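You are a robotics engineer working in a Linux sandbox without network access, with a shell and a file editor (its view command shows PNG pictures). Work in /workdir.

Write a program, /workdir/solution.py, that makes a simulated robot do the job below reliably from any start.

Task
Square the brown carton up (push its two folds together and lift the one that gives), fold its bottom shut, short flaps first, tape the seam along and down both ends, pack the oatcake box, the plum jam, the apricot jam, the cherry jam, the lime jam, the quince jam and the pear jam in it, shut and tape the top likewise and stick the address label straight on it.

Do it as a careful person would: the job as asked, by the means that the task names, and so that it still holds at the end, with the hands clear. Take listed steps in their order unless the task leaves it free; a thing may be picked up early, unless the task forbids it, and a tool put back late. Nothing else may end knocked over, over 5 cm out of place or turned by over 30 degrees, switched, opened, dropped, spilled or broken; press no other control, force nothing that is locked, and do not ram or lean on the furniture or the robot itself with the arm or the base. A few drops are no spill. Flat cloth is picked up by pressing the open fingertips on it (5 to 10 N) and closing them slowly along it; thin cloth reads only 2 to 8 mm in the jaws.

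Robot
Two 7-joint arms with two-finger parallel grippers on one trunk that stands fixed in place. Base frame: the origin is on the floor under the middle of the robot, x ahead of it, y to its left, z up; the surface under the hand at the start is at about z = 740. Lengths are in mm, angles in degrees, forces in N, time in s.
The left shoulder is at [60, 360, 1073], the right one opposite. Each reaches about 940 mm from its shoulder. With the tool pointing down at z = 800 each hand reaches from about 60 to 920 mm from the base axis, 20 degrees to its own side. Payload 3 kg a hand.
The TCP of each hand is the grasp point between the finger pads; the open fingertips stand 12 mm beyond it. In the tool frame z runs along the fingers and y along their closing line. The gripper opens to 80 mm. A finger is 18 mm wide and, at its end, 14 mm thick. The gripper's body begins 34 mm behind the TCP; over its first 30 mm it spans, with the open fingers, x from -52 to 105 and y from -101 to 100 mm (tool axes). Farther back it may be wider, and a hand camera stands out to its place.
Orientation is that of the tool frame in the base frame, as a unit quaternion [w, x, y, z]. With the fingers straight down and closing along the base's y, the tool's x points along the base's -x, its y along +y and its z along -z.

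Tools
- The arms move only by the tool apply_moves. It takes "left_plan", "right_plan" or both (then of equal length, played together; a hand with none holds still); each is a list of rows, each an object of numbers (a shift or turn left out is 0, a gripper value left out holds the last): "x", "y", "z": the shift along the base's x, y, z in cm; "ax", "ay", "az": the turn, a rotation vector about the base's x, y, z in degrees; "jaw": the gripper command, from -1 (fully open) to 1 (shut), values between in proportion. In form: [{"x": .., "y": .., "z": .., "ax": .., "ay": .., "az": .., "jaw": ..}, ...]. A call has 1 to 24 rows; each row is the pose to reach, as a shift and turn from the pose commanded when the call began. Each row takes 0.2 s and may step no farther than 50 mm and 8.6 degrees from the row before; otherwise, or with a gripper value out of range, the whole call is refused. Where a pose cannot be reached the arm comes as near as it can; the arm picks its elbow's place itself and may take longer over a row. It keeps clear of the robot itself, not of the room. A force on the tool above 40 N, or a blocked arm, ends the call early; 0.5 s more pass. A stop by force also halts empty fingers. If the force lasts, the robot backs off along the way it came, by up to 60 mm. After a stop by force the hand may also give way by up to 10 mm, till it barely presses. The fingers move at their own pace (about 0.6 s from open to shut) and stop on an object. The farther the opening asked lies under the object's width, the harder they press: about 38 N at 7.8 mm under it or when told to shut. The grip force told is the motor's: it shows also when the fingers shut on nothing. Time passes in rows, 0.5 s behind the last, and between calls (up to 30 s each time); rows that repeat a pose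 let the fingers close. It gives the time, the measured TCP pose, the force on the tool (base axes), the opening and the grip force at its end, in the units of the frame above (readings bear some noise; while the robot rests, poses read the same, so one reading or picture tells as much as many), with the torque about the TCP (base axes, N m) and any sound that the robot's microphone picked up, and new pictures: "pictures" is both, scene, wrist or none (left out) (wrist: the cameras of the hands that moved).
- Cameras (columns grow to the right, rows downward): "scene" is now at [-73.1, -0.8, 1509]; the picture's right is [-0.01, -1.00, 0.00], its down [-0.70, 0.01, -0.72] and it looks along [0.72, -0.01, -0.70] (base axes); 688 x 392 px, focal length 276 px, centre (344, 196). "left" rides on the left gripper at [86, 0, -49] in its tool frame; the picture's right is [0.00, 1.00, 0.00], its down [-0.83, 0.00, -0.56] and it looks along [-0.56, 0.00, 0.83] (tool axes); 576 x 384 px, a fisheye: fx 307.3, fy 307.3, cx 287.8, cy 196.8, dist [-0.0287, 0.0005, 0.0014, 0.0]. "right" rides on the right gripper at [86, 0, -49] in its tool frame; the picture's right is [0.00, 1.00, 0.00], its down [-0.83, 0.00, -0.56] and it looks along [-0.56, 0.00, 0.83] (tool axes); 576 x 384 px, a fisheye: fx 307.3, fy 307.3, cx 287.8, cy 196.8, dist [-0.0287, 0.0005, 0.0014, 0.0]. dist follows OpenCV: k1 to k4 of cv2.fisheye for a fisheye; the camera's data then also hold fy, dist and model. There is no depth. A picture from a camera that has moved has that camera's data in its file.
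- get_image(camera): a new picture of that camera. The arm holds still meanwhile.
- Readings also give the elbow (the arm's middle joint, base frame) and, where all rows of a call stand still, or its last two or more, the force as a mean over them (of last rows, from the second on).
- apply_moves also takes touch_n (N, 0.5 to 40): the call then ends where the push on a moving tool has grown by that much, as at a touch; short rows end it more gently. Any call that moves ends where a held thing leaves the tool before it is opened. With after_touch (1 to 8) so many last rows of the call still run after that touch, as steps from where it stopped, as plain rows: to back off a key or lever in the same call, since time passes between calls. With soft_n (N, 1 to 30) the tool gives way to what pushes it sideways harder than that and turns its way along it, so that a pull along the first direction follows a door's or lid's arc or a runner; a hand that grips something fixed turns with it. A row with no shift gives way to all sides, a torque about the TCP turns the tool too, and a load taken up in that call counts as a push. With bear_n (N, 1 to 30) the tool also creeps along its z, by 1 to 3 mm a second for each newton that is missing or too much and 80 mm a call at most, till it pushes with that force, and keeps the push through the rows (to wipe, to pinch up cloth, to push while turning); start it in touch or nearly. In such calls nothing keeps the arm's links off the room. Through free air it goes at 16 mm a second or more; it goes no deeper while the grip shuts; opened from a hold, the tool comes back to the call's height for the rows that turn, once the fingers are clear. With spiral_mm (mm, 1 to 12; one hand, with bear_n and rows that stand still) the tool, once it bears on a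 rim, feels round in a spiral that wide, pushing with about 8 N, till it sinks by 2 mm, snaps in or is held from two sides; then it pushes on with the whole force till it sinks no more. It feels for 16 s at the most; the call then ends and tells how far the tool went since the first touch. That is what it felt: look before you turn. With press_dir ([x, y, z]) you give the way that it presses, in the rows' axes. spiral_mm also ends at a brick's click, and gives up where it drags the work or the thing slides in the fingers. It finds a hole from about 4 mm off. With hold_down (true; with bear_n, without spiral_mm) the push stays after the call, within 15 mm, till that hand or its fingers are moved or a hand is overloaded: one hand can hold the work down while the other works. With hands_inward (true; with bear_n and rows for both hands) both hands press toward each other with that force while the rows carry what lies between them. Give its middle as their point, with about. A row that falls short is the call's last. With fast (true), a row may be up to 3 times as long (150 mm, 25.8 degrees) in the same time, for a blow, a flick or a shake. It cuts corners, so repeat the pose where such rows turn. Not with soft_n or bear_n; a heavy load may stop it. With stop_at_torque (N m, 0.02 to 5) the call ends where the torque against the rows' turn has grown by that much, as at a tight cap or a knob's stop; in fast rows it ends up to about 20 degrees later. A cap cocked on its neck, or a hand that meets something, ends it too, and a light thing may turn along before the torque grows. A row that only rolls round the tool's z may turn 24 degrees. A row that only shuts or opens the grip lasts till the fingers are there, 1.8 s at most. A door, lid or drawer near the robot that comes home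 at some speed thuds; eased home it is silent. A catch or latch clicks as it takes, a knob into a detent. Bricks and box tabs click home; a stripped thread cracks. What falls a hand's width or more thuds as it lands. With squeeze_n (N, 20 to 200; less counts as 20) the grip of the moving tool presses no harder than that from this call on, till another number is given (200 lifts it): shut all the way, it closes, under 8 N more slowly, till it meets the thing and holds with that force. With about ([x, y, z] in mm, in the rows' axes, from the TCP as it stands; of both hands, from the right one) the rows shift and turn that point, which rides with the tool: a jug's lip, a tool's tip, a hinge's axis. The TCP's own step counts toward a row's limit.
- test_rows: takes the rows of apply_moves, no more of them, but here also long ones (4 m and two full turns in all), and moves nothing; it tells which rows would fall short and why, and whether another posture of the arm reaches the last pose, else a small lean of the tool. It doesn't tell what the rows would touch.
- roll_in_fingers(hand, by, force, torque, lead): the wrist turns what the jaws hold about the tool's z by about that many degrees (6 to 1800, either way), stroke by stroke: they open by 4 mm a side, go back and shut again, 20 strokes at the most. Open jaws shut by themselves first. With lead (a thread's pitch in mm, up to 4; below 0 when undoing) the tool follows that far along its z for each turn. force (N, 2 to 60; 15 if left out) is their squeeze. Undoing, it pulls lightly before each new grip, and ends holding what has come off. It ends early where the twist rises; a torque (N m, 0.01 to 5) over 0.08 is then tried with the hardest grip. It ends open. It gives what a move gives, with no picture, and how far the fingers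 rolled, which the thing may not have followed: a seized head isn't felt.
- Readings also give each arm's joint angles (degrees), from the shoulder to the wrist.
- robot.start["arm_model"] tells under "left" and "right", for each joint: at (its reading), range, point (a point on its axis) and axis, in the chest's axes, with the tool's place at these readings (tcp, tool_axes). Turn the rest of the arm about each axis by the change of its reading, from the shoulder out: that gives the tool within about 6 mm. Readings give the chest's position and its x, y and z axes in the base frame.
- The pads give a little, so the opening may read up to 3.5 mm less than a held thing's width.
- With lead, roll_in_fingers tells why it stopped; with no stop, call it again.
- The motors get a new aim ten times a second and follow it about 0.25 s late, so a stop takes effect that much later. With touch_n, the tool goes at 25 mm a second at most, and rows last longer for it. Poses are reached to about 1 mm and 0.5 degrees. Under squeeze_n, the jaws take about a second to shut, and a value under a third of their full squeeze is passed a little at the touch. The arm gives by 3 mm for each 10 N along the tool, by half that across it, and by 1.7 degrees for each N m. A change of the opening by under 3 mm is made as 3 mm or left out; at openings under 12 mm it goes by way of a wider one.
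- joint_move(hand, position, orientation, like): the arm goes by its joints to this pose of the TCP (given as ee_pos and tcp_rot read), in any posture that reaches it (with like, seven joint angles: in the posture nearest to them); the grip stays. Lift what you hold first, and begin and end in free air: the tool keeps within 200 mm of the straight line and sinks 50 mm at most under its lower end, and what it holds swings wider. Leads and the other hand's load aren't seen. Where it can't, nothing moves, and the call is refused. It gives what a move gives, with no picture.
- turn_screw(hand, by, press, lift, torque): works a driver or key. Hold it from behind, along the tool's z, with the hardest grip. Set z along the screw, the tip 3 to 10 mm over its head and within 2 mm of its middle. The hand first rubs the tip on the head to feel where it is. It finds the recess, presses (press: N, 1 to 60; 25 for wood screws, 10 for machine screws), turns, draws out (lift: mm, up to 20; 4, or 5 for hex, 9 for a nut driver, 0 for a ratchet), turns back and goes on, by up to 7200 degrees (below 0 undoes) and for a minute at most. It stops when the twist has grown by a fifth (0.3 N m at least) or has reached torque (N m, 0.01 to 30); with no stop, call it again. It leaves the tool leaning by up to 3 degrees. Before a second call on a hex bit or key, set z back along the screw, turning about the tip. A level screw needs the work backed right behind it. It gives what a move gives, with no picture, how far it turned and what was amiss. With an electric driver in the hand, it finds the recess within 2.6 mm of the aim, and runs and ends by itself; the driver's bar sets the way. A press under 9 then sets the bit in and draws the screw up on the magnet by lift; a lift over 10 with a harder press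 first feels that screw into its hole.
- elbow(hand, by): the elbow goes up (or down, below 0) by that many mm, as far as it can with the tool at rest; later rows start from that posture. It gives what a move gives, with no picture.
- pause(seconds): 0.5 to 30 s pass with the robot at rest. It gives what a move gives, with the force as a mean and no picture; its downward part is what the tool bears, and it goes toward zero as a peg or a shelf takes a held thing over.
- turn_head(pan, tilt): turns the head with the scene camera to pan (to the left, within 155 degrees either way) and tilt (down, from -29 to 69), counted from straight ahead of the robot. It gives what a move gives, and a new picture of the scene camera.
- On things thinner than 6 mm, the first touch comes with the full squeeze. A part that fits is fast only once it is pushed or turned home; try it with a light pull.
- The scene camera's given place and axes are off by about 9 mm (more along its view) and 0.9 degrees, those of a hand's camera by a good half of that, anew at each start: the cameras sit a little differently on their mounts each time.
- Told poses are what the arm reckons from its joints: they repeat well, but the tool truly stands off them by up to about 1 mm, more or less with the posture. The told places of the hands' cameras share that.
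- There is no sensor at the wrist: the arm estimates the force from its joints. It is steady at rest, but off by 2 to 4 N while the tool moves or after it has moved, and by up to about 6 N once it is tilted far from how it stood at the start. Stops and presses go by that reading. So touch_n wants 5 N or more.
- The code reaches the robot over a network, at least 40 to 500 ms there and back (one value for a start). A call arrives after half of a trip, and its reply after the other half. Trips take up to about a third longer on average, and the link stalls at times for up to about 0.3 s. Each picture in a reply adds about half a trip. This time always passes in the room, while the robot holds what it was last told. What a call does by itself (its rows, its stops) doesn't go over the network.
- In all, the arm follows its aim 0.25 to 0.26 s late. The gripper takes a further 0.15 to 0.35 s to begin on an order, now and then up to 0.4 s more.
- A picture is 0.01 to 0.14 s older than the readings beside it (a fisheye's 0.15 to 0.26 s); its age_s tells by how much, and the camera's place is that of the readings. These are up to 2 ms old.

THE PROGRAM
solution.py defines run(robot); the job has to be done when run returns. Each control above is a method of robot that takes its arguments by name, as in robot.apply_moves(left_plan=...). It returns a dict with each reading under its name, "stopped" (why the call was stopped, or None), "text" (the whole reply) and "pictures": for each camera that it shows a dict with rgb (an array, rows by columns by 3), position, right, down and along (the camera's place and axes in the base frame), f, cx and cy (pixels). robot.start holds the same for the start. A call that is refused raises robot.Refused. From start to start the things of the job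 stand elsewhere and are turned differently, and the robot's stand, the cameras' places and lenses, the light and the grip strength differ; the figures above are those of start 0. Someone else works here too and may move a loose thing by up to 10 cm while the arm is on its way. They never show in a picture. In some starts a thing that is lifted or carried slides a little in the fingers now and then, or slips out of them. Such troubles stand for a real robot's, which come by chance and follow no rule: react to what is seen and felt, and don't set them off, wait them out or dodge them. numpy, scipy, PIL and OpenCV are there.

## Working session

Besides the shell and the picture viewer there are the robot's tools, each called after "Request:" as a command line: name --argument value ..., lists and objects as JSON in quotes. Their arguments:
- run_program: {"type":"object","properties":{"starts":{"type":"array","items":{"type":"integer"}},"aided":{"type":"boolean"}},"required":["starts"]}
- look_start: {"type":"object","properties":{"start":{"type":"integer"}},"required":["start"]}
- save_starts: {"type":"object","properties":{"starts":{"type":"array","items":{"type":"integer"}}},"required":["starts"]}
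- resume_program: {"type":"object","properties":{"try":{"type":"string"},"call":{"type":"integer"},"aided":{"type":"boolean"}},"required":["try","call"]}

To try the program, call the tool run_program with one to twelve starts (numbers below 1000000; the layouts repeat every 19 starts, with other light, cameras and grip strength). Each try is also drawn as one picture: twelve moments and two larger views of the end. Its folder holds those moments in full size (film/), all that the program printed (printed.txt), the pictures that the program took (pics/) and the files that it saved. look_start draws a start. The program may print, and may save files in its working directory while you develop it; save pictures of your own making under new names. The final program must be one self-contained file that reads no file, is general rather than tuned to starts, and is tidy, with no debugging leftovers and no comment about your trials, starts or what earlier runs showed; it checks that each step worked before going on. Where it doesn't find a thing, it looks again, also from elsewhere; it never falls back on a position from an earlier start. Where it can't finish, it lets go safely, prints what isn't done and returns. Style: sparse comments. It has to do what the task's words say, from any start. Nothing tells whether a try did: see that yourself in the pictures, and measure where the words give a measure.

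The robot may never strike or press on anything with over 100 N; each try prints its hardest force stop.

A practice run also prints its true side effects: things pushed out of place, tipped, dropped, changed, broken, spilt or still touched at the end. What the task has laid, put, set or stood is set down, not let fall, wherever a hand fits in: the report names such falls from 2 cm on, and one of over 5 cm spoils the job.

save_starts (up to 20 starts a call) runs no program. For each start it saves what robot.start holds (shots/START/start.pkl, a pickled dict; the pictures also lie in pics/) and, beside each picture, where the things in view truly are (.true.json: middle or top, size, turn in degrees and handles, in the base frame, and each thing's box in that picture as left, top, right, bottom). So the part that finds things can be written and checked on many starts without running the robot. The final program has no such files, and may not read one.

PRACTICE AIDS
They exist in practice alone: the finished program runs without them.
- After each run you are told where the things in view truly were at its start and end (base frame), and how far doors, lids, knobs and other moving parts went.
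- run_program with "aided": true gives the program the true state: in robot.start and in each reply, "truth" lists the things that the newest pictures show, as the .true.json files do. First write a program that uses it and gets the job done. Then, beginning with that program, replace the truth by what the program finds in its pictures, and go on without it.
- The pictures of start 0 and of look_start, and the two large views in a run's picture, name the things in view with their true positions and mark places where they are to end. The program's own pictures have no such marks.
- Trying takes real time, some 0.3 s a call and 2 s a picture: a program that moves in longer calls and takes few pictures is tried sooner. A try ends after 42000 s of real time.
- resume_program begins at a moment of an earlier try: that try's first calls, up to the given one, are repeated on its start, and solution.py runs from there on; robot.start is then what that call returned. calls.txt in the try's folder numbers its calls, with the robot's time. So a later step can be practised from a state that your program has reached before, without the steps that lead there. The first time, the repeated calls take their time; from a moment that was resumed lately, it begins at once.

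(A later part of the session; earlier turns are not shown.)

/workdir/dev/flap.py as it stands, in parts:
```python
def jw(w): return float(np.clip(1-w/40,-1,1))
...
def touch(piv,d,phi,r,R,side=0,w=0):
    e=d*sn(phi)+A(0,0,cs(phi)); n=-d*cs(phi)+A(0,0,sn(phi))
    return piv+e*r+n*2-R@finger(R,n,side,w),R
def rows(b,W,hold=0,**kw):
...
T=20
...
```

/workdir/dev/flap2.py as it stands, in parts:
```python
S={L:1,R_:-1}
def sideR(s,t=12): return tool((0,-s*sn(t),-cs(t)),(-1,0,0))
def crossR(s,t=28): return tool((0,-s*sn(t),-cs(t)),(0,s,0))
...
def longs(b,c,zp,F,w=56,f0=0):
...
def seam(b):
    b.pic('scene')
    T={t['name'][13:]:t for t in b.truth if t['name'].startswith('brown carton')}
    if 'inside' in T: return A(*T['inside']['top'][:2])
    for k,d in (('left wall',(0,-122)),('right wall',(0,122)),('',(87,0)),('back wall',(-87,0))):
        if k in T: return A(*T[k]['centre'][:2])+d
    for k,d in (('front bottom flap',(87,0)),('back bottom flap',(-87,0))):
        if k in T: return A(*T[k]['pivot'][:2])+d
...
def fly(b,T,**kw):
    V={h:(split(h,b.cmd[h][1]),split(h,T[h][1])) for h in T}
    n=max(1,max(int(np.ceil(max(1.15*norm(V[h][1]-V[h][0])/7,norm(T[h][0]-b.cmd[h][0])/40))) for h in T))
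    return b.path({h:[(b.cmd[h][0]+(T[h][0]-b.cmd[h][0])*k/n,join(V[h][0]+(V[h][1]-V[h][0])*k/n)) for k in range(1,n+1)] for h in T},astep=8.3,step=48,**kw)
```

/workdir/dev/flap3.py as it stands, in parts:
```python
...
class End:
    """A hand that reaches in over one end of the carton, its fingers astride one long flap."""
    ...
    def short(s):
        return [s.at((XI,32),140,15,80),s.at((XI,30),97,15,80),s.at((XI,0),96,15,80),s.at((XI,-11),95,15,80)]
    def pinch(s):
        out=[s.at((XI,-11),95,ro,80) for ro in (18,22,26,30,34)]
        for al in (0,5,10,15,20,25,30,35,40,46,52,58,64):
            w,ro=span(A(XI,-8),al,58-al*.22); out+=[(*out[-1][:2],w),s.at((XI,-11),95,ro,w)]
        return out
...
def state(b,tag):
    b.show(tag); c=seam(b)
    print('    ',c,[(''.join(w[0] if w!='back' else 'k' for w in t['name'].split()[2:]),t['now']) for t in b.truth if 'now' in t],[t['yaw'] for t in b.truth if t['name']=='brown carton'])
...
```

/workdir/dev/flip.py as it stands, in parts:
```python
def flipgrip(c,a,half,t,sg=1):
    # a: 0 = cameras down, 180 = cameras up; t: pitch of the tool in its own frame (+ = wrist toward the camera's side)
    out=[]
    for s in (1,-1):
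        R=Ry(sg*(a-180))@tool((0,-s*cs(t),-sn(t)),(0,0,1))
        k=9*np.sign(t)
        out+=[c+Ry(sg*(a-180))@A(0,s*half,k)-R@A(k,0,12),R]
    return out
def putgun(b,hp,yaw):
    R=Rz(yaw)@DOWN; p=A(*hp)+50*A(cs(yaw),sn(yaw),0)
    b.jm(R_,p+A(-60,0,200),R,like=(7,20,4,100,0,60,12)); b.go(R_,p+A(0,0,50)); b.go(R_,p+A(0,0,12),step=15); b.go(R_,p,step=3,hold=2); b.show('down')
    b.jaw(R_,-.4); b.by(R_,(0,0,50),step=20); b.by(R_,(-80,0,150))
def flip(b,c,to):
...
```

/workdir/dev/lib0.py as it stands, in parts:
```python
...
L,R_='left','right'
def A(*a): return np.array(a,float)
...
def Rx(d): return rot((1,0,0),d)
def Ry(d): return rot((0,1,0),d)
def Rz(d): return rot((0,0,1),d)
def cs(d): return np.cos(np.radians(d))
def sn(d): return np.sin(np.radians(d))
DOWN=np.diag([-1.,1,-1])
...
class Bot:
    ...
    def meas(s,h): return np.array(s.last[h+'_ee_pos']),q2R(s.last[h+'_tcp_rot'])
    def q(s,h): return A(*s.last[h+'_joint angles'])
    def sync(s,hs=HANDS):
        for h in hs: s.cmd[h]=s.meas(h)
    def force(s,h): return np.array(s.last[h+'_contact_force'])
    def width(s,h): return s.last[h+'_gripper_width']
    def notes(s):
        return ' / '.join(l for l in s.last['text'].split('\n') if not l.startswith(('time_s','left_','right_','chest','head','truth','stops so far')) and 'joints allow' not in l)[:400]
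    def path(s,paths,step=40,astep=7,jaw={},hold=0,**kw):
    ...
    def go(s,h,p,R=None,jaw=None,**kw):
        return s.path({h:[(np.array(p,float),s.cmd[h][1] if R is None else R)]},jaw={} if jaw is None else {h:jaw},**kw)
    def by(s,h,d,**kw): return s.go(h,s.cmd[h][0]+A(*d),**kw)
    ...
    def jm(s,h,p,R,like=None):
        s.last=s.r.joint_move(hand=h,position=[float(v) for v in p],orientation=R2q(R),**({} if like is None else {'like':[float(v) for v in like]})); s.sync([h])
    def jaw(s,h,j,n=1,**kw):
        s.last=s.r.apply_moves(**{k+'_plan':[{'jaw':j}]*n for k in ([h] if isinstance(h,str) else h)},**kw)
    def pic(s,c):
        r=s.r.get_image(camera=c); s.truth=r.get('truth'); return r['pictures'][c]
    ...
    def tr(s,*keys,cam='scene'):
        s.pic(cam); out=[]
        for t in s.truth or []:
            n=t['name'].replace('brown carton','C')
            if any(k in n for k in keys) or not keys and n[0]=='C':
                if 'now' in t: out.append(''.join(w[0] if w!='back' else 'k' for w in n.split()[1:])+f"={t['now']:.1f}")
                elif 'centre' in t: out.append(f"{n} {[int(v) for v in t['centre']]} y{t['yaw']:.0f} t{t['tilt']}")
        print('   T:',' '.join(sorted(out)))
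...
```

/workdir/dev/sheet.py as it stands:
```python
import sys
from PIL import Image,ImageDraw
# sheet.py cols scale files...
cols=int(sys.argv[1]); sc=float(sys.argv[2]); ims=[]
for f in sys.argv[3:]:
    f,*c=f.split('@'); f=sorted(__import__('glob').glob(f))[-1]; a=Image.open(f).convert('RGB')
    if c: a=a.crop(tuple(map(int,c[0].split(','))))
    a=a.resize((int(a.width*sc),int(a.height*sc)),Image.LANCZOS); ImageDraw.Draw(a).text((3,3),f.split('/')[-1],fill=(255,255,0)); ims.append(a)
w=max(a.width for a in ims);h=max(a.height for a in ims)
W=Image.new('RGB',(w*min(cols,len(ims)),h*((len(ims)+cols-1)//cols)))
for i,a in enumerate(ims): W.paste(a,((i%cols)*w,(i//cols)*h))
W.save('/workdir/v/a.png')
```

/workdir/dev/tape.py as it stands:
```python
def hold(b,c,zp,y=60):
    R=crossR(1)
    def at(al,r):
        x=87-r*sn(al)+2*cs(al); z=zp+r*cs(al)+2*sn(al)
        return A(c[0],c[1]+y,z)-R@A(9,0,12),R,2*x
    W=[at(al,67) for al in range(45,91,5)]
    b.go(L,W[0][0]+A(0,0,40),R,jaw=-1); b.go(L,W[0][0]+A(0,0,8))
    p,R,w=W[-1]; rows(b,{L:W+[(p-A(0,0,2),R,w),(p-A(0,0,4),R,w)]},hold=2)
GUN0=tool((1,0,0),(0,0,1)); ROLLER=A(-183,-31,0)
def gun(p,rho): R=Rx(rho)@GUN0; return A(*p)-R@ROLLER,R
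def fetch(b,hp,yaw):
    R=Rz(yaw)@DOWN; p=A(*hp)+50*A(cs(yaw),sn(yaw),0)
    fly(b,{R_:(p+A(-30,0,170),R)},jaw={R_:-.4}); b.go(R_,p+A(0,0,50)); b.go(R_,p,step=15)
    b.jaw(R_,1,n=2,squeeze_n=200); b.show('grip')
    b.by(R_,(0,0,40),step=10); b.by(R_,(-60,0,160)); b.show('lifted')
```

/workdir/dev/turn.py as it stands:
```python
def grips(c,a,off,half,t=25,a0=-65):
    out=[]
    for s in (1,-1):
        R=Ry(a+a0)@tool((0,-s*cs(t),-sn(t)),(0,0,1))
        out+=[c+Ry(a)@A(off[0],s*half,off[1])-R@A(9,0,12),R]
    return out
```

View /workdir/v/a.png

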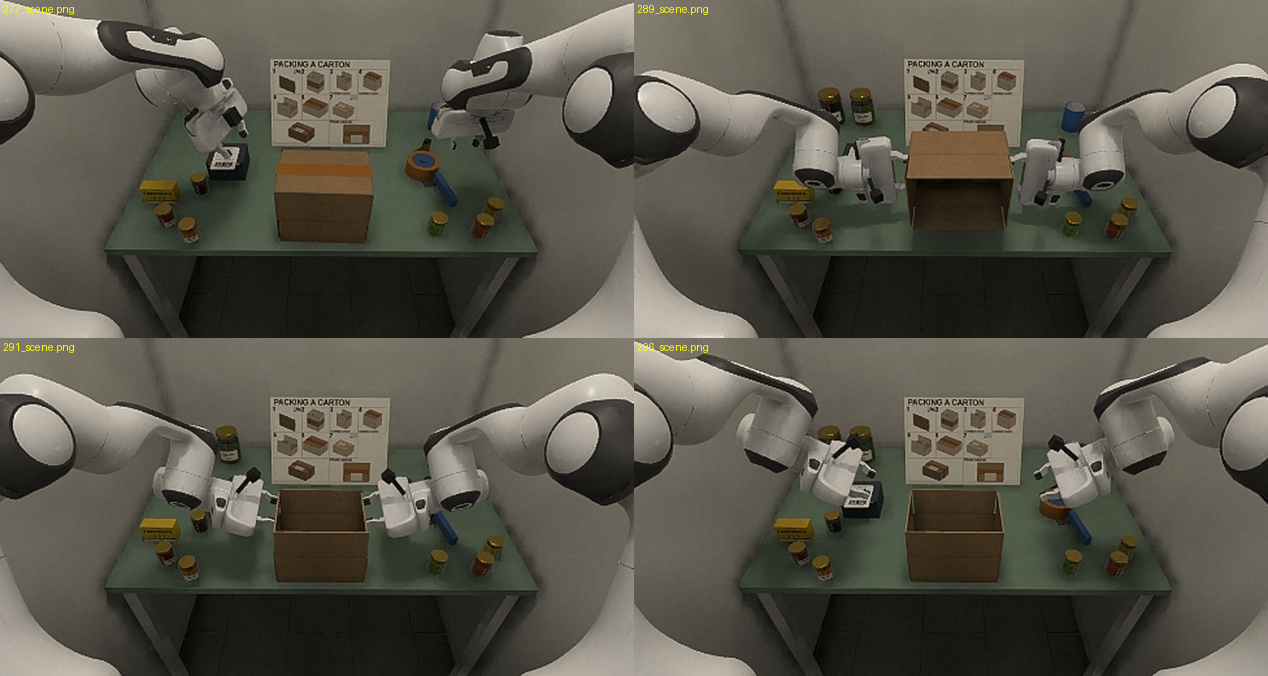

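```bash
cd /workdir; tail -22 runs/053_start0/calls.txt | tr '\n' ';'; cat > dev/e1.py <<'E'
def run(robot):
    b=Bot(robot)
    def G(c,a,half,t):
        g=flipgrip(A(*c),a,half,t); return {L:(g[0],g[1]),R_:(g[2],g[3])}
    def run(P,**kw): b.path({h:[p[h] for p in P] for h in S},**kw)
    x,y=646,-19
    def rep(a):
        b.pic('scene'); T={t['name']:t for t in b.truth}
        t=T.get('brown carton'); w=[T[k]['centre'] for k in ('brown carton left wall','brown carton right wall') if k in T]
        print(a,'F',b.force(L),b.force(R_),t and (t['centre'],t['tilt']),[Ry(-a)@(A(*v)-(b.meas(L)[0]+b.meas(R_)[0])/2) for v in w],b.notes())
    run([G((x,y,864),0,115,-12)],step=3,hold=2); rep(0)
    run([G((x,y,920),0,115,-12)],step=12); rep(0)
    for a,t in ((20,-6),(40,-.01),(60,-.01),(90,-.01),(120,.01),(140,.01),(160,8),(180,18)):
        run([G((x,y,920),a,115,t)],astep=6); rep(a)
E
dev/mk.sh dev/turn.py dev/flap.py dev/flap2.py dev/flap3.py dev/tape.py dev/flip.py dev/e1.py
```

```text
216 365.0 s apply_moves;217 366.3 s apply_moves;218 367.9 s apply_moves;219 368.1 s get_image;220 370.2 s apply_moves;221 374.9 s apply_moves;222 378.2 s apply_moves;223 382.9 s apply_moves;224 385.3 s apply_moves;225 387.6 s apply_moves;226 388.9 s apply_moves;227 390.8 s apply_moves;228 392.5 s apply_moves;229 396.5 s apply_moves;230 396.7 s get_image;231 401.1 s apply_moves;232 401.3 s get_image;233 403.1 s apply_moves;234 405.0 s apply_moves;235 406.6 s apply_moves;236 408.5 s apply_moves;237 408.7 s get_image;
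```

Request:
resume_program --try "053_start0" --call 226 --aided true

```text
start 0: the program ran to its end; ended at 408 s after 20 calls; force stops 0; side effects: parcel left top is still touched; parcel right top is still touched; picture: runs/054_start0/film.png
truly, at the start (base frame, mm): oatcake box middle [719.0, 250.0, 770.0], turned 57.0 degrees; brown carton inside top [675.0, 70.0, 828.0], turned -90.0 degrees; plum jam middle [765.0, 368.0, 772.0], turned 77.0 degrees; apricot jam middle [563.0, 234.0, 772.0], turned 22.0 degrees; cherry jam middle [625.0, 432.0, 772.0], turned -41.0 degrees; lime jam middle [599.0, -341.0, 772.0], turned 100.0 degrees; quince jam middle [593.0, -466.0, 772.0], turned -20.0 degrees; pear jam middle [690.0, -287.0, 772.0], turned -75.0 degrees; address label middle [845.0, 295.0, 815.0], turned -90.0 degrees; brown carton back bottom flap middle [626.0, -100.0, 752.0], turned to 0.0 degrees (shut 90.0, open 0.0); brown carton back wall middle [720.0, -100.0, 752.0], turned to 178.0 degrees (shut 90.0, open 0.0); brown carton back top flap middle [814.0, -100.0, 752.0], turned to 0.0 degrees (shut 90.0, open 0.0); blue tape gun middle [834.0, -371.0, 769.0], turned 10.0 degrees; brown carton left bottom flap middle [630.0, 105.0, 749.0], turned to 0.0 degrees (shut 90.0, open 0.0); brown carton left wall middle [720.0, 105.0, 749.0], turned to 2.0 degrees (shut 90.0, open 0.0); brown carton front bottom flap middle [626.0, 70.0, 742.0], turned to 0.0 degrees (shut 90.0, open 0.0)
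truly, at the end (base frame, mm): brown carton middle [740.0, -19.0, 792.0], turned -90.0 degrees; oatcake box middle [730.0, 480.0, 770.0], turned 90.0 degrees; brown carton inside top [653.0, -19.0, 748.0], turned -90.0 degrees; plum jam middle [765.0, 368.0, 772.0], turned 77.0 degrees; apricot jam middle [570.0, 350.0, 772.0], turned -69.0 degrees; cherry jam middle [625.0, 432.0, 772.0], turned -41.0 degrees; lime jam middle [599.0, -341.0, 772.0], turned 100.0 degrees; quince jam middle [593.0, -466.0, 772.0], turned -20.0 degrees; pear jam middle [660.0, -519.0, 772.0], turned 15.0 degrees; address label middle [845.0, 295.0, 815.0], turned -90.0 degrees; brown carton left top flap middle [653.0, 99.0, 882.0], turned to 5.3 degrees (shut 90.0, open 0.0); brown carton right top flap middle [653.0, -137.0, 882.0], turned to 5.3 degrees (shut 90.0, open 0.0); brown carton left wall middle [653.0, 103.0, 792.0], turned to 90.1 degrees (shut 90.0, open 0.0); brown carton right wall middle [653.0, -141.0, 792.0], turned to 90.1 degrees (shut 90.0, open 0.0); brown carton back top flap middle [567.0, -19.0, 886.0], turned to 0.9 degrees (shut 90.0, open 0.0); brown carton front top flap middle [740.0, -19.0, 886.0], turned to 0.3 degrees (shut 90.0, open 0.0)
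truly, parts that move: brown carton back bottom flap turns from 90 (shut) to 0 (open) degrees: 0 at the start, 0 to 90.2 on the way, 90.2 at the end; brown carton back wall turns from 90 (shut) to 0 (open) degrees: 178 at the start, 89.9 to 178 on the way, 89.9 at the end; brown carton back top flap turns from 90 (shut) to 0 (open) degrees: 0 at the start, 0 to 0.9 on the way, 0.9 at the end; brown carton left bottom flap turns from 90 (shut) to 0 (open) degrees: 0 at the start, 0 to 89.9 on the way, 89.9 at the end; brown carton left wall turns from 90 (shut) to 0 (open) degrees: 2 at the start, 2 to 90.1 on the way, 90.1 at the end; brown carton front bottom flap turns from 90 (shut) to 0 (open) degrees: 0 at the start, 0 to 90.2 on the way, 90.2 at the end; brown carton left top flap turns from 90 (shut) to 0 (open) degrees: 0 at the start, 0 to 6.8 on the way, 5.3 at the end; brown carton right bottom flap turns from 90 (shut) to 0 (open) degrees: 89.9 at the start, 89.9 to 89.9 on the way, 89.9 at the end
0 F [-1.3 14.5 -3.2] [  3.  -14.1  -0.1] ([561.0, -18.0, 876.0], 90) [array([  3. , 121.9,   9.5])] 
0 F [-1.2 16.4 -4.2] [  3.8 -13.9  -3. ] ([561.0, -18.0, 932.0], 90) [array([  2. , 122. ,   9.8])] 
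20 F [-0.5 16.4 -2.4] [  4.4 -14.3  -3.1] ([571.0, -18.0, 960.0], 110) [array([  2. , 121.9,  11.4])] 
40 F [-0.3 15.6 -1.9] [  2.8 -14.6  -3.6] ([590.0, -19.0, 984.0], 130) [array([  2.4, 122.3,  12.9])] 
60 F [-0.4 16.1 -0.7] [  3.2 -15.6  -6.3] ([616.0, -18.0, 1000.0], 150) [array([  2.5, 121.7,  13.3])] 
90 F [ 2.8 15.8  0.2] [  0.4 -15.6  -4.9] ([661.0, -18.0, 1005.0], 179) [array([  2.3, 122.5,  13.8]), array([  -0.7, -121.5,   11.8])] 
120 F [ 3.  15.2 -2.8] [  0.6 -14.5  -4.9] ([703.0, -18.0, 987.0], 150) [array([  2. , 122.1,  13.9]), array([  -0.6, -121.9,   12.4])] 
140 F [ 5.2 16.2 -1.8] [ -1.4 -13.7  -4.1] ([723.0, -18.0, 964.0], 130) [array([  1.1, 122.1,  13.7]), array([  -1. , -121.9,   12.8])] 
160 F [ 6.5 16.6 -3.5] [ -1.7 -14.9  -2.6] ([734.0, -18.0, 936.0], 110) [array([  1.7, 121.7,  15. ]), array([  -1.4, -121.3,   15.1])] 
180 F [ 2.3  0.8 -1.6] [ 0.9  0.8 -0.9] ([740.0, -19.0, 792.0], 90) [array([ -6.6, 121.9, 132.5])]
```

```bash
cd /workdir; tail -5 runs/054_start0/calls.txt | tr '\n' ';'; cat > dev/e1.py <<'E'
def run(robot):
    b=Bot(robot)
    def G(c,a,half,t):
        g=flipgrip(A(*c),a,half,t); return {L:(g[0],g[1]),R_:(g[2],g[3])}
    def run(P,**kw): b.path({h:[p[h] for p in P] for h in S},**kw)
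    x,y=646,-19
    def rep(a,t):
        b.pic('scene'); T={t['name']:t for t in b.truth}
        w=[T[k]['centre'] for k in ('brown carton left wall',) if k in T]
        print(a,t,'F',b.force(L),b.force(R_),[Ry(-a)@(A(*v)-(b.meas(L)[0]+b.meas(R_)[0])/2) for v in w],b.q(L).round(),b.notes())
    for h,v in G((x,y,920),160,115,8).items(): b.cmd[h]=v
    for a,t in ((170,8),(180,8),(180,10),(180,12),(180,14),(180,16),(180,18),(180,20)):
        run([G((x,y,920),a,115,t)],astep=6); rep(a,t)
E
dev/mk.sh dev/turn.py dev/flap.py dev/flap2.py dev/flap3.py dev/tape.py dev/flip.py dev/e1.py
```

```text
242 404.4 s get_image;243 406.0 s apply_moves;244 406.2 s get_image;245 407.8 s apply_moves;246 408.0 s get_image;
```

Request:
resume_program --try "054_start0" --call 244 --aided true

```text
start 0: the program ran to its end; ended at 416 s after 16 calls; force stops 0; side effects: parcel left top is still touched; parcel right top is still touched; picture: runs/055_start0/film.png
truly, at the start (base frame, mm): oatcake box middle [719.0, 250.0, 770.0], turned 57.0 degrees; brown carton inside top [675.0, 70.0, 828.0], turned -90.0 degrees; plum jam middle [765.0, 368.0, 772.0], turned 77.0 degrees; apricot jam middle [563.0, 234.0, 772.0], turned 22.0 degrees; cherry jam middle [625.0, 432.0, 772.0], turned -41.0 degrees; lime jam middle [599.0, -341.0, 772.0], turned 100.0 degrees; quince jam middle [593.0, -466.0, 772.0], turned -20.0 degrees; pear jam middle [690.0, -287.0, 772.0], turned -75.0 degrees; address label middle [845.0, 295.0, 815.0], turned -90.0 degrees; brown carton back bottom flap middle [626.0, -100.0, 752.0], turned to 0.0 degrees (shut 90.0, open 0.0); brown carton back wall middle [720.0, -100.0, 752.0], turned to 178.0 degrees (shut 90.0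, open 0.0); brown carton back top flap middle [814.0, -100.0, 752.0], turned to 0.0 degrees (shut 90.0, open 0.0); blue tape gun middle [834.0, -371.0, 769.0], turned 10.0 degrees; brown carton left bottom flap middle [630.0, 105.0, 749.0], turned to 0.0 degrees (shut 90.0, open 0.0); brown carton left wall middle [720.0, 105.0, 749.0], turned to 2.0 degrees (shut 90.0, open 0.0); brown carton front bottom flap middle [626.0, 70.0, 742.0], turned to 0.0 degrees (shut 90.0, open 0.0)
truly, at the end (base frame, mm): brown carton middle [727.0, -20.0, 792.0], turned -90.0 degrees; oatcake box middle [730.0, 480.0, 770.0], turned 90.0 degrees; brown carton inside top [641.0, -20.0, 748.0], turned -90.0 degrees; plum jam middle [765.0, 368.0, 772.0], turned 77.0 degrees; apricot jam middle [570.0, 350.0, 772.0], turned -69.0 degrees; cherry jam middle [625.0, 432.0, 772.0], turned -41.0 degrees; lime jam middle [599.0, -341.0, 772.0], turned 100.0 degrees; quince jam middle [593.0, -466.0, 772.0], turned -20.0 degrees; pear jam middle [660.0, -519.0, 772.0], turned 15.0 degrees; address label middle [845.0, 295.0, 815.0], turned -90.0 degrees; brown carton right top flap middle [641.0, -138.0, 882.0], turned to 5.9 degrees (shut 90.0, open 0.0); brown carton left top flap middle [640.0, 99.0, 882.0], turned to 4.1 degrees (shut 90.0, open 0.0); brown carton right wall middle [641.0, -142.0, 792.0], turned to 90.1 degrees (shut 90.0, open 0.0); brown carton left wall middle [640.0, 102.0, 792.0], turned to 90.1 degrees (shut 90.0, open 0.0); brown carton front top flap middle [727.0, -20.0, 886.0], turned to 0.1 degrees (shut 90.0, open 0.0); brown carton back top flap middle [554.0, -20.0, 886.0], turned to 0.9 degrees (shut 90.0, open 0.0)
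truly, parts that move: brown carton back bottom flap turns from 90 (shut) to 0 (open) degrees: 0 at the start, 0 to 90.2 on the way, 90.1 at the end; brown carton back wall turns from 90 (shut) to 0 (open) degrees: 178 at the start, 89.9 to 178 on the way, 89.9 at the end; brown carton back top flap turns from 90 (shut) to 0 (open) degrees: 0 at the start, 0 to 1.1 on the way, 0.9 at the end; brown carton left bottom flap turns from 90 (shut) to 0 (open) degrees: 0 at the start, 0 to 89.9 on the way, 89.9 at the end; brown carton left wall turns from 90 (shut) to 0 (open) degrees: 2 at the start, 2 to 90.1 on the way, 90.1 at the end; brown carton front bottom flap turns from 90 (shut) to 0 (open) degrees: 0 at the start, 0 to 90.2 on the way, 90.1 at the end; brown carton right wall turns from 90 (shut) to 0 (open) degrees: 89.9 at the start, 89.9 to 90.1 on the way, 90.1 at the end; brown carton right top flap turns from 90 (shut) to 0 (open) degrees: -0.1 at the start, -0.1 to 6.6 on the way, 5.9 at the end
170 8 F [ 4.  16.1 -3. ] [ -0.4 -15.   -2. ] [array([  1.9, 121.7,  14.1])] [-24.  39.  34. 111.  77.  63.  27.] 
180 8 F [ 4.3 15.5 -3.3] [ -1.7 -14.8  -2.2] [array([  1. , 121.6,  15.6])] [-23.  40.  33. 110.  76.  64.  38.] 
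180 10 F [ 4.5 15.9 -3. ] [ -1.3 -15.3  -2.2] [array([  2. , 122.3,  15.6])] [-23.  39.  32. 111.  75.  63.  38.] 
180 12 F [ 5.7 15.3 -3. ] [ -1.7 -14.8  -2.7] [array([  1.4, 122.5,  16. ])] [-22.  38.  32. 111.  75.  62.  39.] 
180 14 F [ 5.6 14.8 -3.7] [ -2.  -13.7  -2.7] [array([  2. , 122.2,  16.5])] [-22.  37.  32. 111.  74.  61.  40.] 
180 16 F [ 5.1 14.7 -2.4] [ -1.9 -14.2  -1.5] [array([  0.9, 122.4,  16.8])] [-21.  36.  32. 112.  73.  59.  41.] 
180 18 F [ 3.1 -0.3 -2.9] [ 0.5 -0.9 -1.1] [array([  5.9, 121.5, 131.9])] [-20.  35.  32. 112.  72.  58.  42.] 
180 20 F [ 2.8  0.6 -2.3] [ 0.9 -0.4 -1.5] [array([  5.9, 121.2, 132.2])] [-19.  34.  31. 112.  71.  57.  44.]
```

```bash
cd /workdir; cat > dev/pack.py <<'E'
def inner(piv,d,phi,r,R,side,w):
    # finger on the inner face; d points outward, phi counts outward
    return touch(piv,d,phi,r,R,side,w)
def spread(b,c,zs,short=115,lng=45):
    P={}
    for h,s in S.items():
        R=crossR(s,8); piv=A(c[0],c[1]+s*122,zs)
        P[h]=[touch(piv,A(0,s,0),f,np.interp(f,(0,30,90),(68,66,62)),R) for f in np.linspace(0,short,18)]
    fly(b,{h:(P[h][0][0]+A(0,-s*12,110),P[h][0][1]) for h,s in S.items()},jaw={L:-.5,R_:-.5})
    b.path({h:[(P[h][0][0]+A(0,-s*12,0),P[h][0][1])] for h,s in S.items()},step=25)
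    b.path(P,step=12,hold=1); state(b,'short')
    b.path({h:[P[h][i] for i in (15,13,11,9,7)]+[(P[h][7][0]+A(0,0,90),P[h][0][1])] for h,s in S.items()},step=25); state(b,'rest')
    w=70
    for h,s in S.items():
        R=crossR(s); piv=A(c[0]+s*87,c[1]+s*6,zs+4); side=np.sign(R[0,1])*s
        P[h]=[touch(piv,A(s,0,0),f,68,R,side,w) for f in np.linspace(0,lng,10)]
    fly(b,{h:(P[h][0][0]+A(-s*10,s*30,80),P[h][0][1]) for h,s in S.items()},jaw={h:jw(w) for h in S})
    b.path({h:[(P[h][0][0]+A(-s*10,0,0),P[h][0][1])] for h,s in S.items()},step=20)
    b.path(P,step=8,hold=1); state(b,'long')
    b.path({h:[P[h][i] for i in (6,3,0)]+[(P[h][0][0]+A(0,s*30,80),P[h][0][1]),(P[h][0][0]+A(0,s*220,140),P[h][0][1])] for h,s in S.items()},step=25); state(b,'rest')
def put(b,h,src,yaw0,top,c,xo,yo,yaw,pitch,tilt,floor,height,open_w,half):
    R0=Rz(yaw0)@Ry(pitch)@DOWN; p=A(src[0],src[1],top-3)
    fly(b,{h:(A(p[0],p[1],1020),R0)},jaw={h:-1}); b.go(h,p+A(0,0,30)); b.go(h,p,step=15)
    b.jaw(h,1,n=2,squeeze_n=20); w=b.width(h)
    b.go(h,p+A(0,0,30),step=15); b.go(h,A(p[0],p[1],1030))
    T=Rx(tilt); R=T@Rz(yaw)@Ry(pitch)@DOWN
    q=A(c[0]+xo,c[1]+yo,floor+half*abs(sn(tilt)))+T@A(0,0,height-3)
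    fly(b,{h:(A(q[0],q[1],1030),R)}); b.go(h,q+A(0,0,60)); b.go(h,q+A(0,0,12),step=16,hold=2); f=b.force(h)
    b.go(h,q+A(0,0,1),step=4,hold=2); print('w',w,'F',f,b.force(h),b.q(h).round())
    b.jaw(h,jw(w+7),n=2); b.by(h,(0,0,30),step=12); b.go(h,A(q[0],q[1],1030)); b.by(h,(0,S[h]*200,0))
    b.pic('scene')
def pack(b):
    c=seam(b); T={t['name']:t for t in b.truth}
    t=T['oatcake box']; y=(t['yaw']+90)%180-90
    put(b,L,t['centre'],y,800,c,28,0,0,0,0,744,60,0,20); state(b,'oat')
    for h,names in ((L,('plum','apricot','cherry')),(R_,('lime','quince','pear'))):
        s=S[h]
        for n,(xo,yaw,pitch) in zip(names,((55,0,-12),(-55,-s*180,-12),(0,0,12))):
            c=seam(b); t={t['name']:t for t in b.truth}[n+' jam']
            put(b,h,t['centre'],0,804,c,xo,s*76,yaw,pitch,s*10,748,64,0,25)
    state(b,'done'); b.by(L,(0,-150,40)); b.pic('left')
E
cat > dev/e1.py <<'E'
def run(robot):
    b=Bot(robot); c=seam(b)
    spread(b,c,841)
    pack(b)
E
cat > dev/mk.sh <<'E'
#!/bin/bash
cd /workdir/dev; cat lib0.py turn.py flap.py flap2.py flap3.py tape.py flip.py pack.py e1.py > /workdir/solution.py
E
dev/mk.sh
```

```text
(no output)
```

Request:
resume_program --try "053_start0" --call 237 --aided true

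```text
start 0: the program ran to its end; ended at 431 s after 12 calls; force stops 1, the hardest at 50 N; side effects: parcel back top is still touched; parcel front top is still touched; picture: runs/056_start0/film.png
truly, at the start (base frame, mm): oatcake box middle [719.0, 250.0, 770.0], turned 57.0 degrees; brown carton inside top [675.0, 70.0, 828.0], turned -90.0 degrees; plum jam middle [765.0, 368.0, 772.0], turned 77.0 degrees; apricot jam middle [563.0, 234.0, 772.0], turned 22.0 degrees; cherry jam middle [625.0, 432.0, 772.0], turned -41.0 degrees; lime jam middle [599.0, -341.0, 772.0], turned 100.0 degrees; quince jam middle [593.0, -466.0, 772.0], turned -20.0 degrees; pear jam middle [690.0, -287.0, 772.0], turned -75.0 degrees; address label middle [845.0, 295.0, 815.0], turned -90.0 degrees; brown carton back bottom flap middle [626.0, -100.0, 752.0], turned to 0.0 degrees (shut 90.0, open 0.0); brown carton back wall middle [720.0, -100.0, 752.0], turned to 178.0 degrees (shut 90.0, open 0.0); brown carton back top flap middle [814.0, -100.0, 752.0], turned to 0.0 degrees (shut 90.0, open 0.0); blue tape gun middle [834.0, -371.0, 769.0], turned 10.0 degrees; brown carton left bottom flap middle [630.0, 105.0, 749.0], turned to 0.0 degrees (shut 90.0, open 0.0); brown carton left wall middle [720.0, 105.0, 749.0], turned to 2.0 degrees (shut 90.0, open 0.0); brown carton front bottom flap middle [626.0, 70.0, 742.0], turned to 0.0 degrees (shut 90.0, open 0.0)
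truly, at the end (base frame, mm): brown carton middle [729.0, -21.0, 792.0], turned -94.0 degrees; oatcake box middle [730.0, 480.0, 770.0], turned 90.0 degrees; brown carton inside top [642.0, -15.0, 748.0], turned -94.0 degrees; plum jam middle [765.0, 368.0, 772.0], turned 77.0 degrees; apricot jam middle [570.0, 350.0, 772.0], turned -69.0 degrees; cherry jam middle [625.0, 432.0, 772.0], turned -41.0 degrees; lime jam middle [599.0, -341.0, 772.0], turned 100.0 degrees; quince jam middle [593.0, -466.0, 772.0], turned -20.0 degrees; pear jam middle [660.0, -519.0, 772.0], turned 15.0 degrees; address label middle [845.0, 295.0, 815.0], turned -90.0 degrees; brown carton front top flap middle [731.0, -21.0, 886.0], turned to -3.5 degrees (shut 90.0, open 0.0); brown carton back top flap middle [553.0, -9.0, 886.0], turned to -3.0 degrees (shut 90.0, open 0.0); brown carton back wall middle [556.0, -10.0, 792.0], turned to 90.0 degrees (shut 90.0, open 0.0); brown carton right top flap middle [632.0, -174.0, 862.0], turned to -58.2 degrees (shut 90.0, open 0.0); brown carton left top flap middle [652.0, 143.0, 862.0], turned to -58.2 degrees (shut 90.0, open 0.0); brown carton right wall middle [634.0, -137.0, 792.0], turned to 90.0 degrees (shut 90.0, open 0.0)
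truly, parts that move: brown carton back bottom flap turns from 90 (shut) to 0 (open) degrees: 0 at the start, 0 to 90.2 on the way, 90.1 at the end; brown carton back wall turns from 90 (shut) to 0 (open) degrees: 178 at the start, 90 to 178 on the way, 90 at the end; brown carton back top flap turns from 90 (shut) to 0 (open) degrees: 0 at the start, -4.9 to 1 on the way, -3 at the end; brown carton left bottom flap turns from 90 (shut) to 0 (open) degrees: 0 at the start, 0 to 0 on the way, 0 at the end; brown carton left wall turns from 90 (shut) to 0 (open) degrees: 2 at the start, 2 to 90 on the way, 90 at the end; brown carton front bottom flap turns from 90 (shut) to 0 (open) degrees: 0 at the start, 0 to 90.2 on the way, 90.1 at the end; brown carton right wall turns from 90 (shut) to 0 (open) degrees: 89.9 at the start, 89.9 to 90 on the way, 90 at the end; brown carton right top flap turns from 90 (shut) to 0 (open) degrees: -0.1 at the start, -112.2 to 7.1 on the way, -58.2 at the end
short t 422.9 | l [640.5 180.3 828.6] F[1.2 0.  2.6] w60.2 | r [ 641.  -199.8  828.9] F[-1.5 -0.3  4.6] w59.8
     [640. -10.] [('ltf', -112.1), ('rtf', -112.2), ('rw', 90.0), ('lw', 90.0), ('rbf', 89.9), ('kw', 90.0), ('ftf', 0.2), ('ktf', 1.0)] [-90.0]
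rest t 425.6 | l [639.9 151.1 988.9] F[ 0.5  1.8 -1.7] w60.5 | r [ 640.4 -171.1  989.3] F[-1.5 -0.1 -0.3] w60.2
     [641. -10.] [('ltf', -58.4), ('rtf', -58.3), ('lw', 90.0), ('rw', 90.0), ('ktf', 1.0), ('ftf', 0.2), ('rbf', 89.9)] [-90.0]
  note: stopped in row 6 (right hand): the force on the tool passed its limit at 50 N (the readings are from after the stop) (hand on the other arm); the commanded pose is now the measured one
STOP t 430.9 | l [680.5  -7.1 925.5] F[-0.2  1.1  1.4] w69.4 | r [605.2 -27.1 927.5] F[2.1 1.  1.4] w80.0
   T: C [729, -21, 792] y-94 t90 ftf=-3.5 ktf=-2.9 kw=90.0 ltf=-58.2 lw=90.0 rtf=-58.2 rw=90.0
```

```bash
cd /workdir; tail -8 runs/056_start0/calls.txt | tr '\n' ';'; sed -i 's/^    w=70$/    w=30/' dev/pack.py; dev/mk.sh
```

```text
242 422.9 s apply_moves;243 423.1 s get_image;244 425.6 s apply_moves;245 425.8 s get_image;246 427.4 s apply_moves;247 429.1 s apply_moves;248 430.9 s apply_moves;249 431.1 s get_image;
```

Request:
resume_program --try "053_start0" --call 237 --aided true

```text
start 0: the program ran to its end; ended at 638 s after 134 calls; force stops 0; side effects: none; picture: runs/057_start0/film.png
truly, at the start (base frame, mm): oatcake box middle [719.0, 250.0, 770.0], turned 57.0 degrees; brown carton inside top [675.0, 70.0, 828.0], turned -90.0 degrees; plum jam middle [765.0, 368.0, 772.0], turned 77.0 degrees; apricot jam middle [563.0, 234.0, 772.0], turned 22.0 degrees; cherry jam middle [625.0, 432.0, 772.0], turned -41.0 degrees; lime jam middle [599.0, -341.0, 772.0], turned 100.0 degrees; quince jam middle [593.0, -466.0, 772.0], turned -20.0 degrees; pear jam middle [690.0, -287.0, 772.0], turned -75.0 degrees; address label middle [845.0, 295.0, 815.0], turned -90.0 degrees; brown carton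 back bottom flap middle [626.0, -100.0, 752.0], turned to 0.0 degrees (shut 90.0, open 0.0); brown carton back wall middle [720.0, -100.0, 752.0], turned to 178.0 degrees (shut 90.0, open 0.0); brown carton back top flap middle [814.0, -100.0, 752.0], turned to 0.0 degrees (shut 90.0, open 0.0); blue tape gun middle [834.0, -371.0, 769.0], turned 10.0 degrees; brown carton left bottom flap middle [630.0, 105.0, 749.0], turned to 0.0 degrees (shut 90.0, open 0.0); brown carton left wall middle [720.0, 105.0, 749.0], turned to 2.0 degrees (shut 90.0, open 0.0); brown carton front bottom flap middle [626.0, 70.0, 742.0], turned to 0.0 degrees (shut 90.0, open 0.0)
truly, at the end (base frame, mm): brown carton middle [725.0, -13.0, 792.0], turned -91.0 degrees; oatcake box middle [667.0, -10.0, 774.0], turned -177.0 degrees; brown carton inside top [638.0, -12.0, 748.0], turned -91.0 degrees; plum jam middle [689.0, 61.0, 779.0], turned 78.0 degrees; apricot jam middle [587.0, 55.0, 779.0], turned 111.0 degrees; cherry jam middle [637.0, 59.0, 779.0], turned -44.0 degrees; lime jam middle [690.0, -81.0, 779.0], turned 104.0 degrees; quince jam middle [586.0, -82.0, 779.0], turned 165.0 degrees; pear jam middle [638.0, -81.0, 779.0], turned 15.0 degrees; address label middle [845.0, 295.0, 815.0], turned -90.0 degrees; brown carton right top flap middle [635.0, -170.0, 862.0], turned to -58.0 degrees (shut 90.0, open 0.0); brown carton left top flap middle [641.0, 147.0, 862.0], turned to -58.3 degrees (shut 90.0, open 0.0); brown carton back top flap middle [538.0, -9.0, 884.0], turned to -17.8 degrees (shut 90.0, open 0.0); brown carton front top flap middle [739.0, -14.0, 884.0], turned to -18.7 degrees (shut 90.0, open 0.0); brown carton left wall middle [640.0, 110.0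, 792.0], turned to 90.0 degrees (shut 90.0, open 0.0); brown carton right wall middle [636.0, -133.0, 792.0], turned to 90.0 degrees (shut 90.0, open 0.0)
truly, parts that move: brown carton back bottom flap turns from 90 (shut) to 0 (open) degrees: 0 at the start, 0 to 90.1 on the way, 90 at the end; brown carton back wall turns from 90 (shut) to 0 (open) degrees: 178 at the start, 90 to 178 on the way, 90 at the end; brown carton back top flap turns from 90 (shut) to 0 (open) degrees: 0 at the start, -40.1 to 1 on the way, -17.8 at the end; brown carton left bottom flap turns from 90 (shut) to 0 (open) degrees: 0 at the start, 0 to 89.9 on the way, 89.7 at the end; brown carton left wall turns from 90 (shut) to 0 (open) degrees: 2 at the start, 2 to 90 on the way, 90 at the end; brown carton front bottom flap turns from 90 (shut) to 0 (open) degrees: 0 at the start, 0 to 90.1 on the way, 90 at the end; brown carton right top flap turns from 90 (shut) to 0 (open) degrees: 1.1 at the start, -112 to 1.1 on the way, -58 at the end; brown carton left top flap turns from 90 (shut) to 0 (open) degrees: 1.1 at the start, -112.5 to 1.1 on the way, -58.3 at the end
short t 422.9 | l [641.  180.3 827.8] F[-0.4  0.7  2.9] w60.5 | r [ 640.7 -199.9  829.1] F[ 0.  -0.2  4.2] w60.2
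     [640. -10.] [('rtf', -112.0), ('ltf', -112.5), ('lw', 90.0), ('rw', 90.0), ('lbf', 89.9), ('rbf', 89.9)] [-90.0]
rest t 425.8 | l [639.8 151.7 988.5] F[ 0.2  1.9 -1.4] w60.5 | r [ 640.4 -171.2  989.5] F[-1.6 -0.2  0.5] w60.2
     [640. -10.] [('ltf', -58.3), ('rtf', -58.3), ('lw', 90.0), ('rw', 90.0), ('ftf', 0.2), ('ktf', 1.0)] [-90.0]
long t 432.4 | l [742.7  -7.6 908.6] F[-4.7  0.4  0.8] w29.4 | r [538.2 -14.2 910.8] F[5.5 0.5 0.8] w29.1
     [640. -11.] [('ftf', -41.7), ('ktf', -40.1), ('kw', 90.0), ('fbf', 90.1), ('kbf', 90.1), ('ltf', -58.2)] [-94.0]
rest t 436.4 | l [ 696.2  221.7 1063. ] F[ 2.4  0.7 -1.4] w30.4 | r [ 584.5 -242.  1063.8] F[-0.2  0.8 -2.4] w30.1
     [640. -10.] [('rtf', -58.2), ('ltf', -58.2), ('rw', 90.0), ('lw', 90.0), ('ktf', -17.7), ('ftf', -18.5)] [-94.0]
w 39.0 F [ 0.9  1.2 -1.7] [ 0.5  1.9 -2. ] [ 16.  51.  19.  85. -21.  48.  43.]
oat t 462.7 | l [ 668.3  190.  1030.1] F[0.9 0.8 0.6] w46.1 | r [ 584.5 -241.6 1063.6] F[ 0.2 -0.2 -0.5] w30.1
     [640. -10.] [('ltf', -58.2), ('rtf', -58.2), ('lw', 90.0), ('ftf', -18.5), ('ktf', -17.7), ('rw', 90.0)] [-94.0]
w 48.3 F [-0.3  1.9 -0.2] [-0.6  1.9  1.9] [ 16.  46.  13.  93. -37.  42.  51.]
w 49.3 F [ 1.6  0.6 -0.9] [ 1.3  0.5 -0.4] [   9.   42.   25.   99.  -21.   60. -135.]
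w 48.6 F [-1.   2.  -1.5] [-0.3  1.9 -1.1] [ 17.  46.  14.  88. -15.  63.  38.]
w 49.0 F [-3.3 -1.5  1.1] [-1.7 -1.8 -1. ] [  5.  46.  25.  95. -48.  44.  56.]
w 49.0 F [ 1.2 -0.1 -1.5] [ 2.4 -0.3  2.6] [  -6.   46.   40.  101.  -35.   63. -129.]
w 48.0 F [ 0.2 -1.   0.5] [-0.6 -0.2  0.2] [  6.  48.  26.  89. -25.  65.  42.]
done t 635.2 | l [ 634.9  257.7 1029.5] F[ 0.   1.4 -1.4] w55.7 | r [ 638.2 -277.8 1029.8] F[-1.3  0.4  0.1] w55.0
     [638. -12.] [('rtf', -58.0), ('ltf', -58.3), ('rw', 90.0), ('lw', 90.0), ('ftf', -18.7), ('ktf', -17.8)] [-91.0]
```

```bash
cd /workdir; tail -2 runs/057_start0/calls.txt; python3 dev/sheet.py 2 1.3 'runs/057_start0/pics/*left.png' 'runs/057_start0/pics/*scene.png@100,0,588,392'
```

```text
370 637.2 s apply_moves
371 637.4 s get_image
```

View /workdir/v/a.png

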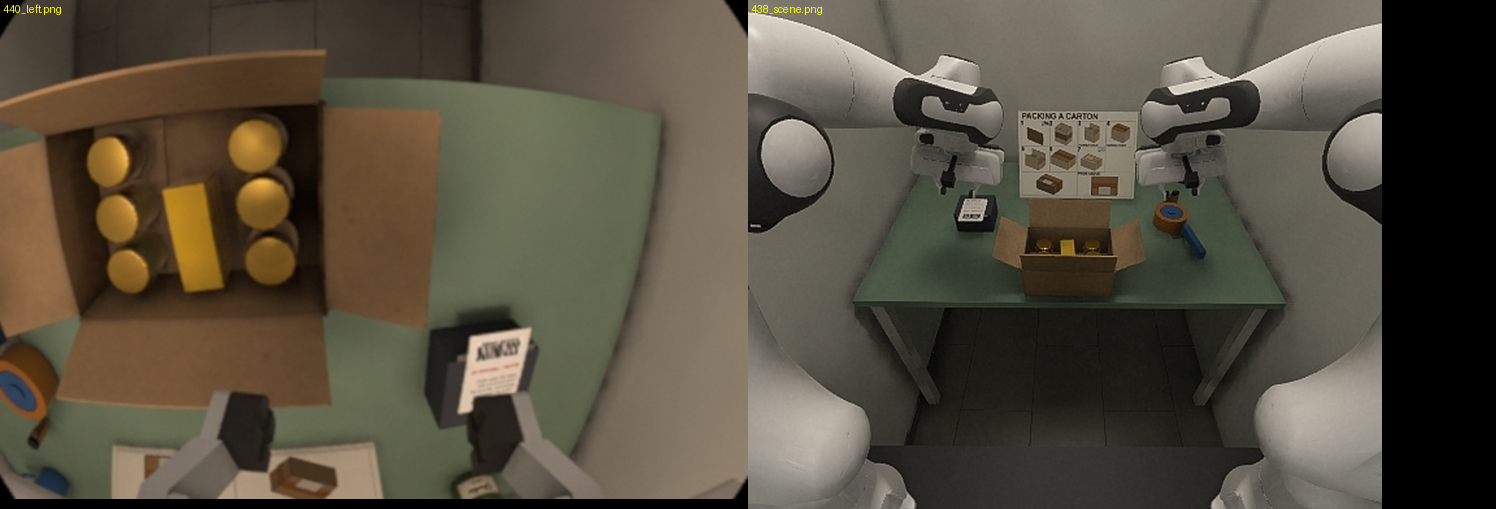

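```bash
cd /workdir; for r in 043 044; do sed -n '/^def run/,$p' runs/${r}_start0/solution.py; done; sed -n '/^def /,$p' runs/012_start0/solution.py | sed -n '/^def campose/,$p' | tail -n +6
```

```text
def run(robot):
    b=Bot(robot)
    b.path({h:[(b.cmd[h][0]+A(0,0,22),b.cmd[h][1])] for h,s in S.items()},step=6); state(b,'up')
    b.path({h:[(b.cmd[h][0]+A(0,s*45,5),b.cmd[h][1]),(b.cmd[h][0]+A(0,s*90,90),b.cmd[h][1])] for h,s in S.items()},step=15); state(b,'out')
    c=seam(b); longs(b,c,927,(45,70,90),f0=10); takeover(b,c)
def run(robot):
    b=Bot(robot); c=seam(b); print(c)
    b.path({h:[(b.cmd[h][0]+A(s*8,0,22),b.cmd[h][1]),(b.cmd[h][0]+A(s*28,0,50),b.cmd[h][1]),(b.cmd[h][0]+A(s*30,s*20,80),b.cmd[h][1])] for h,s in S.items()},step=10)
    b.by(R_,(0,-150,60)); state(b,'free'); c=seam(b)
    hold(b,c,927,70); state(b,'held')
    fetch(b,(745,-404,769),10)
    b.go(R_,A(640,-300,1150)); print(b.q(R_))
    b.jm(R_,*gun((c[0],c[1]-160,1000),5),like=(90,16,-67,125,-145,42,0)); b.show('ready'); print(b.q(R_),b.notes())
    b.go(R_,*gun((c[0],c[1]-160,874),8)); b.show('low'); print(b.q(R_))
    b.pic('right'); state(b,'ready'); print([t for t in b.truth if 'gun' in t['name']])
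def st(b,tag):
    b.pic('scene'); w=[round(t['now'] if 'back' not in t['name'] else 180-t['now'],1) for t in b.truth if 'wall' in t['name']]
    c=[(t['name'][13],t['pivot'][1:]) for t in b.truth if 'wall' in t['name']]
    print(tag,b.meas(R_)[0][1:],b.force(R_)[1:],w[:1],c)
def run(robot):
    b=Bot(robot); st(b,'start')
    b.by(R_,(0,0,-4))
    b.by(L,(0,30,10)); st(b,'left off'); b.by(L,(-100,120,100)); st(b,'left away')
    p0=b.meas(R_)[0]-A(0,-170*cs(90),170*sn(90))
    for th in (100,110,120,130,140,150):
        b.go(R_,p0+A(0,-170*cs(th),170*sn(th)-3),step=6); st(b,th)
    for th in (140,130,120,110,100):
        b.go(R_,p0+A(0,-170*cs(th)-6,170*sn(th)+10),step=6); st(b,th)
    b.by(R_,(0,-60,60)); st(b,'rel'); robot.pause(seconds=20); st(b,'later'); b.tr()
```

```bash
cd /workdir; cat > dev/top.py <<'E'
def shorts2(b,c,zp,first,last):
    P={}
    for h,s in S.items():
        R=sideR(s); piv=A(c[0]+10,c[1]+s*122,zp); d=A(0,-s,0)
        P[h]=[touch(piv,d,f,np.interp(f,(0,45,90,135),(58,52,36,28)),R,-s,80) for f in np.linspace(0,last,16)]
        p0=P[h][0][0]
        P[h]=[(p0+A(0,s*(85*sn(-f)+5*min(1,-f/20)),85*(cs(f)-1)),R) for f in np.arange(first,0,8)]+P[h]
    fly(b,{h:(P[h][0][0]+A(0,s*30,130),P[h][0][1]) for h,s in S.items()},jaw={L:-1,R_:-1})
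    b.path({h:[(P[h][0][0]+A(0,s*15,0),P[h][0][1])] for h,s in S.items()})
    b.path(P,step=12,hold=1); state(b,last)
    b.path({h:[P[h][i] for i in (-2,-4,-6,-8)]+[(P[h][-8][0]+A(0,s*40,110),P[h][0][1])] for h,s in S.items()},step=25); state(b,'rest')
def shut4(b,zp,first):
    c=seam(b); shorts2(b,c,zp,first,105); c=seam(b)
    E={L:End(b,L,-1,c,zp),R_:End(b,R_,1,c,zp)}
    P={h:E[h].short() for h in S}
    fly(b,{h:(P[h][0][0]+A(0,s*60,140),P[h][0][1]) for h,s in S.items()},jaw={L:-1,R_:-1})
    b.path({h:[(P[h][0][0]+A(0,s*20,0),P[h][0][1])] for h,s in S.items()})
    b.path(P,step=8,hold=2); state(b,'short')
    W={h:E[h].pinch() for h in S}
    rows(b,W,hold=2); state(b,'pinch')
    rows(b,{h:W[h][-2:-15:-2] for h in S},hold=2); state(b,'back'); b.sync()
    b.path({h:[(b.cmd[h][0]+A(0,0,22),b.cmd[h][1])] for h,s in S.items()},step=6); state(b,'up')
    b.path({h:[(b.cmd[h][0]+A(0,s*45,5),b.cmd[h][1]),(b.cmd[h][0]+A(0,s*90,90),b.cmd[h][1])] for h,s in S.items()},step=15); state(b,'out')
    c=seam(b); longs(b,c,zp+4,(90,),f0=0)
    b.path({h:[(b.cmd[h][0]+A(s*8,0,22),b.cmd[h][1]),(b.cmd[h][0]+A(s*28,0,50),b.cmd[h][1]),(b.cmd[h][0]+A(s*30,s*20,80),b.cmd[h][1])] for h,s in S.items()},step=10)
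    b.by(R_,(0,-150,60)); state(b,'free'); c=seam(b)
    hold(b,c,zp+4,70); state(b,'held')
def rep(b,tag,pics=()):
    p,R=b.meas(R_); print(tag,'roller',p+R@ROLLER,'F',b.force(R_),'w',b.width(R_),'L',b.force(L),b.q(R_).round())
def tape(b,top):
    c=seam(b); fetch(b,(745,-404,769),10)
    G=lambda y,z,r:gun((c[0],c[1]+y,top+z),r)
    b.go(R_,A(640,-300,1100))
    b.jm(R_,*G(-160,70,5),like=(61,4,-42,139,-156,53,-4)); rep(b,'ready')
    b.go(R_,*G(-160,-55,8)); b.go(R_,*G(-142,-55,8),step=8,hold=2); rep(b,'near')
    b.go(R_,*G(-132,-55,8),step=3,hold=2); rep(b,'wall')
    b.go(R_,*G(-132,-6,8),step=8)
    b.path({R_:[G(-135,4,8),G(-134,11,8),G(-128,15,8),G(-114,15,8),G(-112,11.5,8)]},step=4,hold=2); rep(b,'round')
    b.go(R_,*G(-10,11.5,8),step=8,hold=2); rep(b,-10)
    b.by(L,(0,0,12),step=4); b.path({L:[(b.cmd[L][0]+A(0,30,40),crossR(1)),(A(630,260,top+150),crossR(1,20)),(A(600,400,top+300),crossR(1,10))]},jaw={L:-1})
    b.path({R_:[G(30,11,-25),G(100,10,-66),G(118,10,-66)]},step=8,astep=4,hold=2); rep(b,118)
    R=crossR(1,10); p=A(c[0],c[1]-45,top)-R@A(9,0,12)
    b.go(L,A(646,10,top+300),R); b.go(L,p+A(0,0,200)); b.go(L,p+A(0,0,20),step=25); b.go(L,p-A(0,0,6),step=5,hold=2); rep(b,'held')
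    b.path({R_:[G(124+12*sn(a),12*cs(a),-66) for a in (0,20,45,70,90)]+[G(130,-6,-66)]},step=4,hold=2); rep(b,'round')
    b.go(R_,*G(130,-57,-66),step=6,hold=2); rep(b,'down')
    b.go(R_,*G(130,-57,-36),astep=3,hold=2); rep(b,'cut')
    b.go(R_,*G(170,-57,-45),step=8)
    b.by(L,(0,0,120)); b.go(L,A(640,0,top+300)); b.go(L,A(600,430,top+320))
    b.go(R_,*G(170,100,-30)); b.go(R_,*G(-250,100,0)); state(b,'away')
    putgun(b,(745,-404,769),10); b.tr('gun')
E
cat > dev/e1.py <<'E'
def run(robot):
    b=Bot(robot); b.by(L,(0,150,0))
    shut4(b,841,-58); tape(b,847)
E
sed -i 's/pack.py/pack.py top.py/' dev/mk.sh; dev/mk.sh
```

```text
(no output)
```

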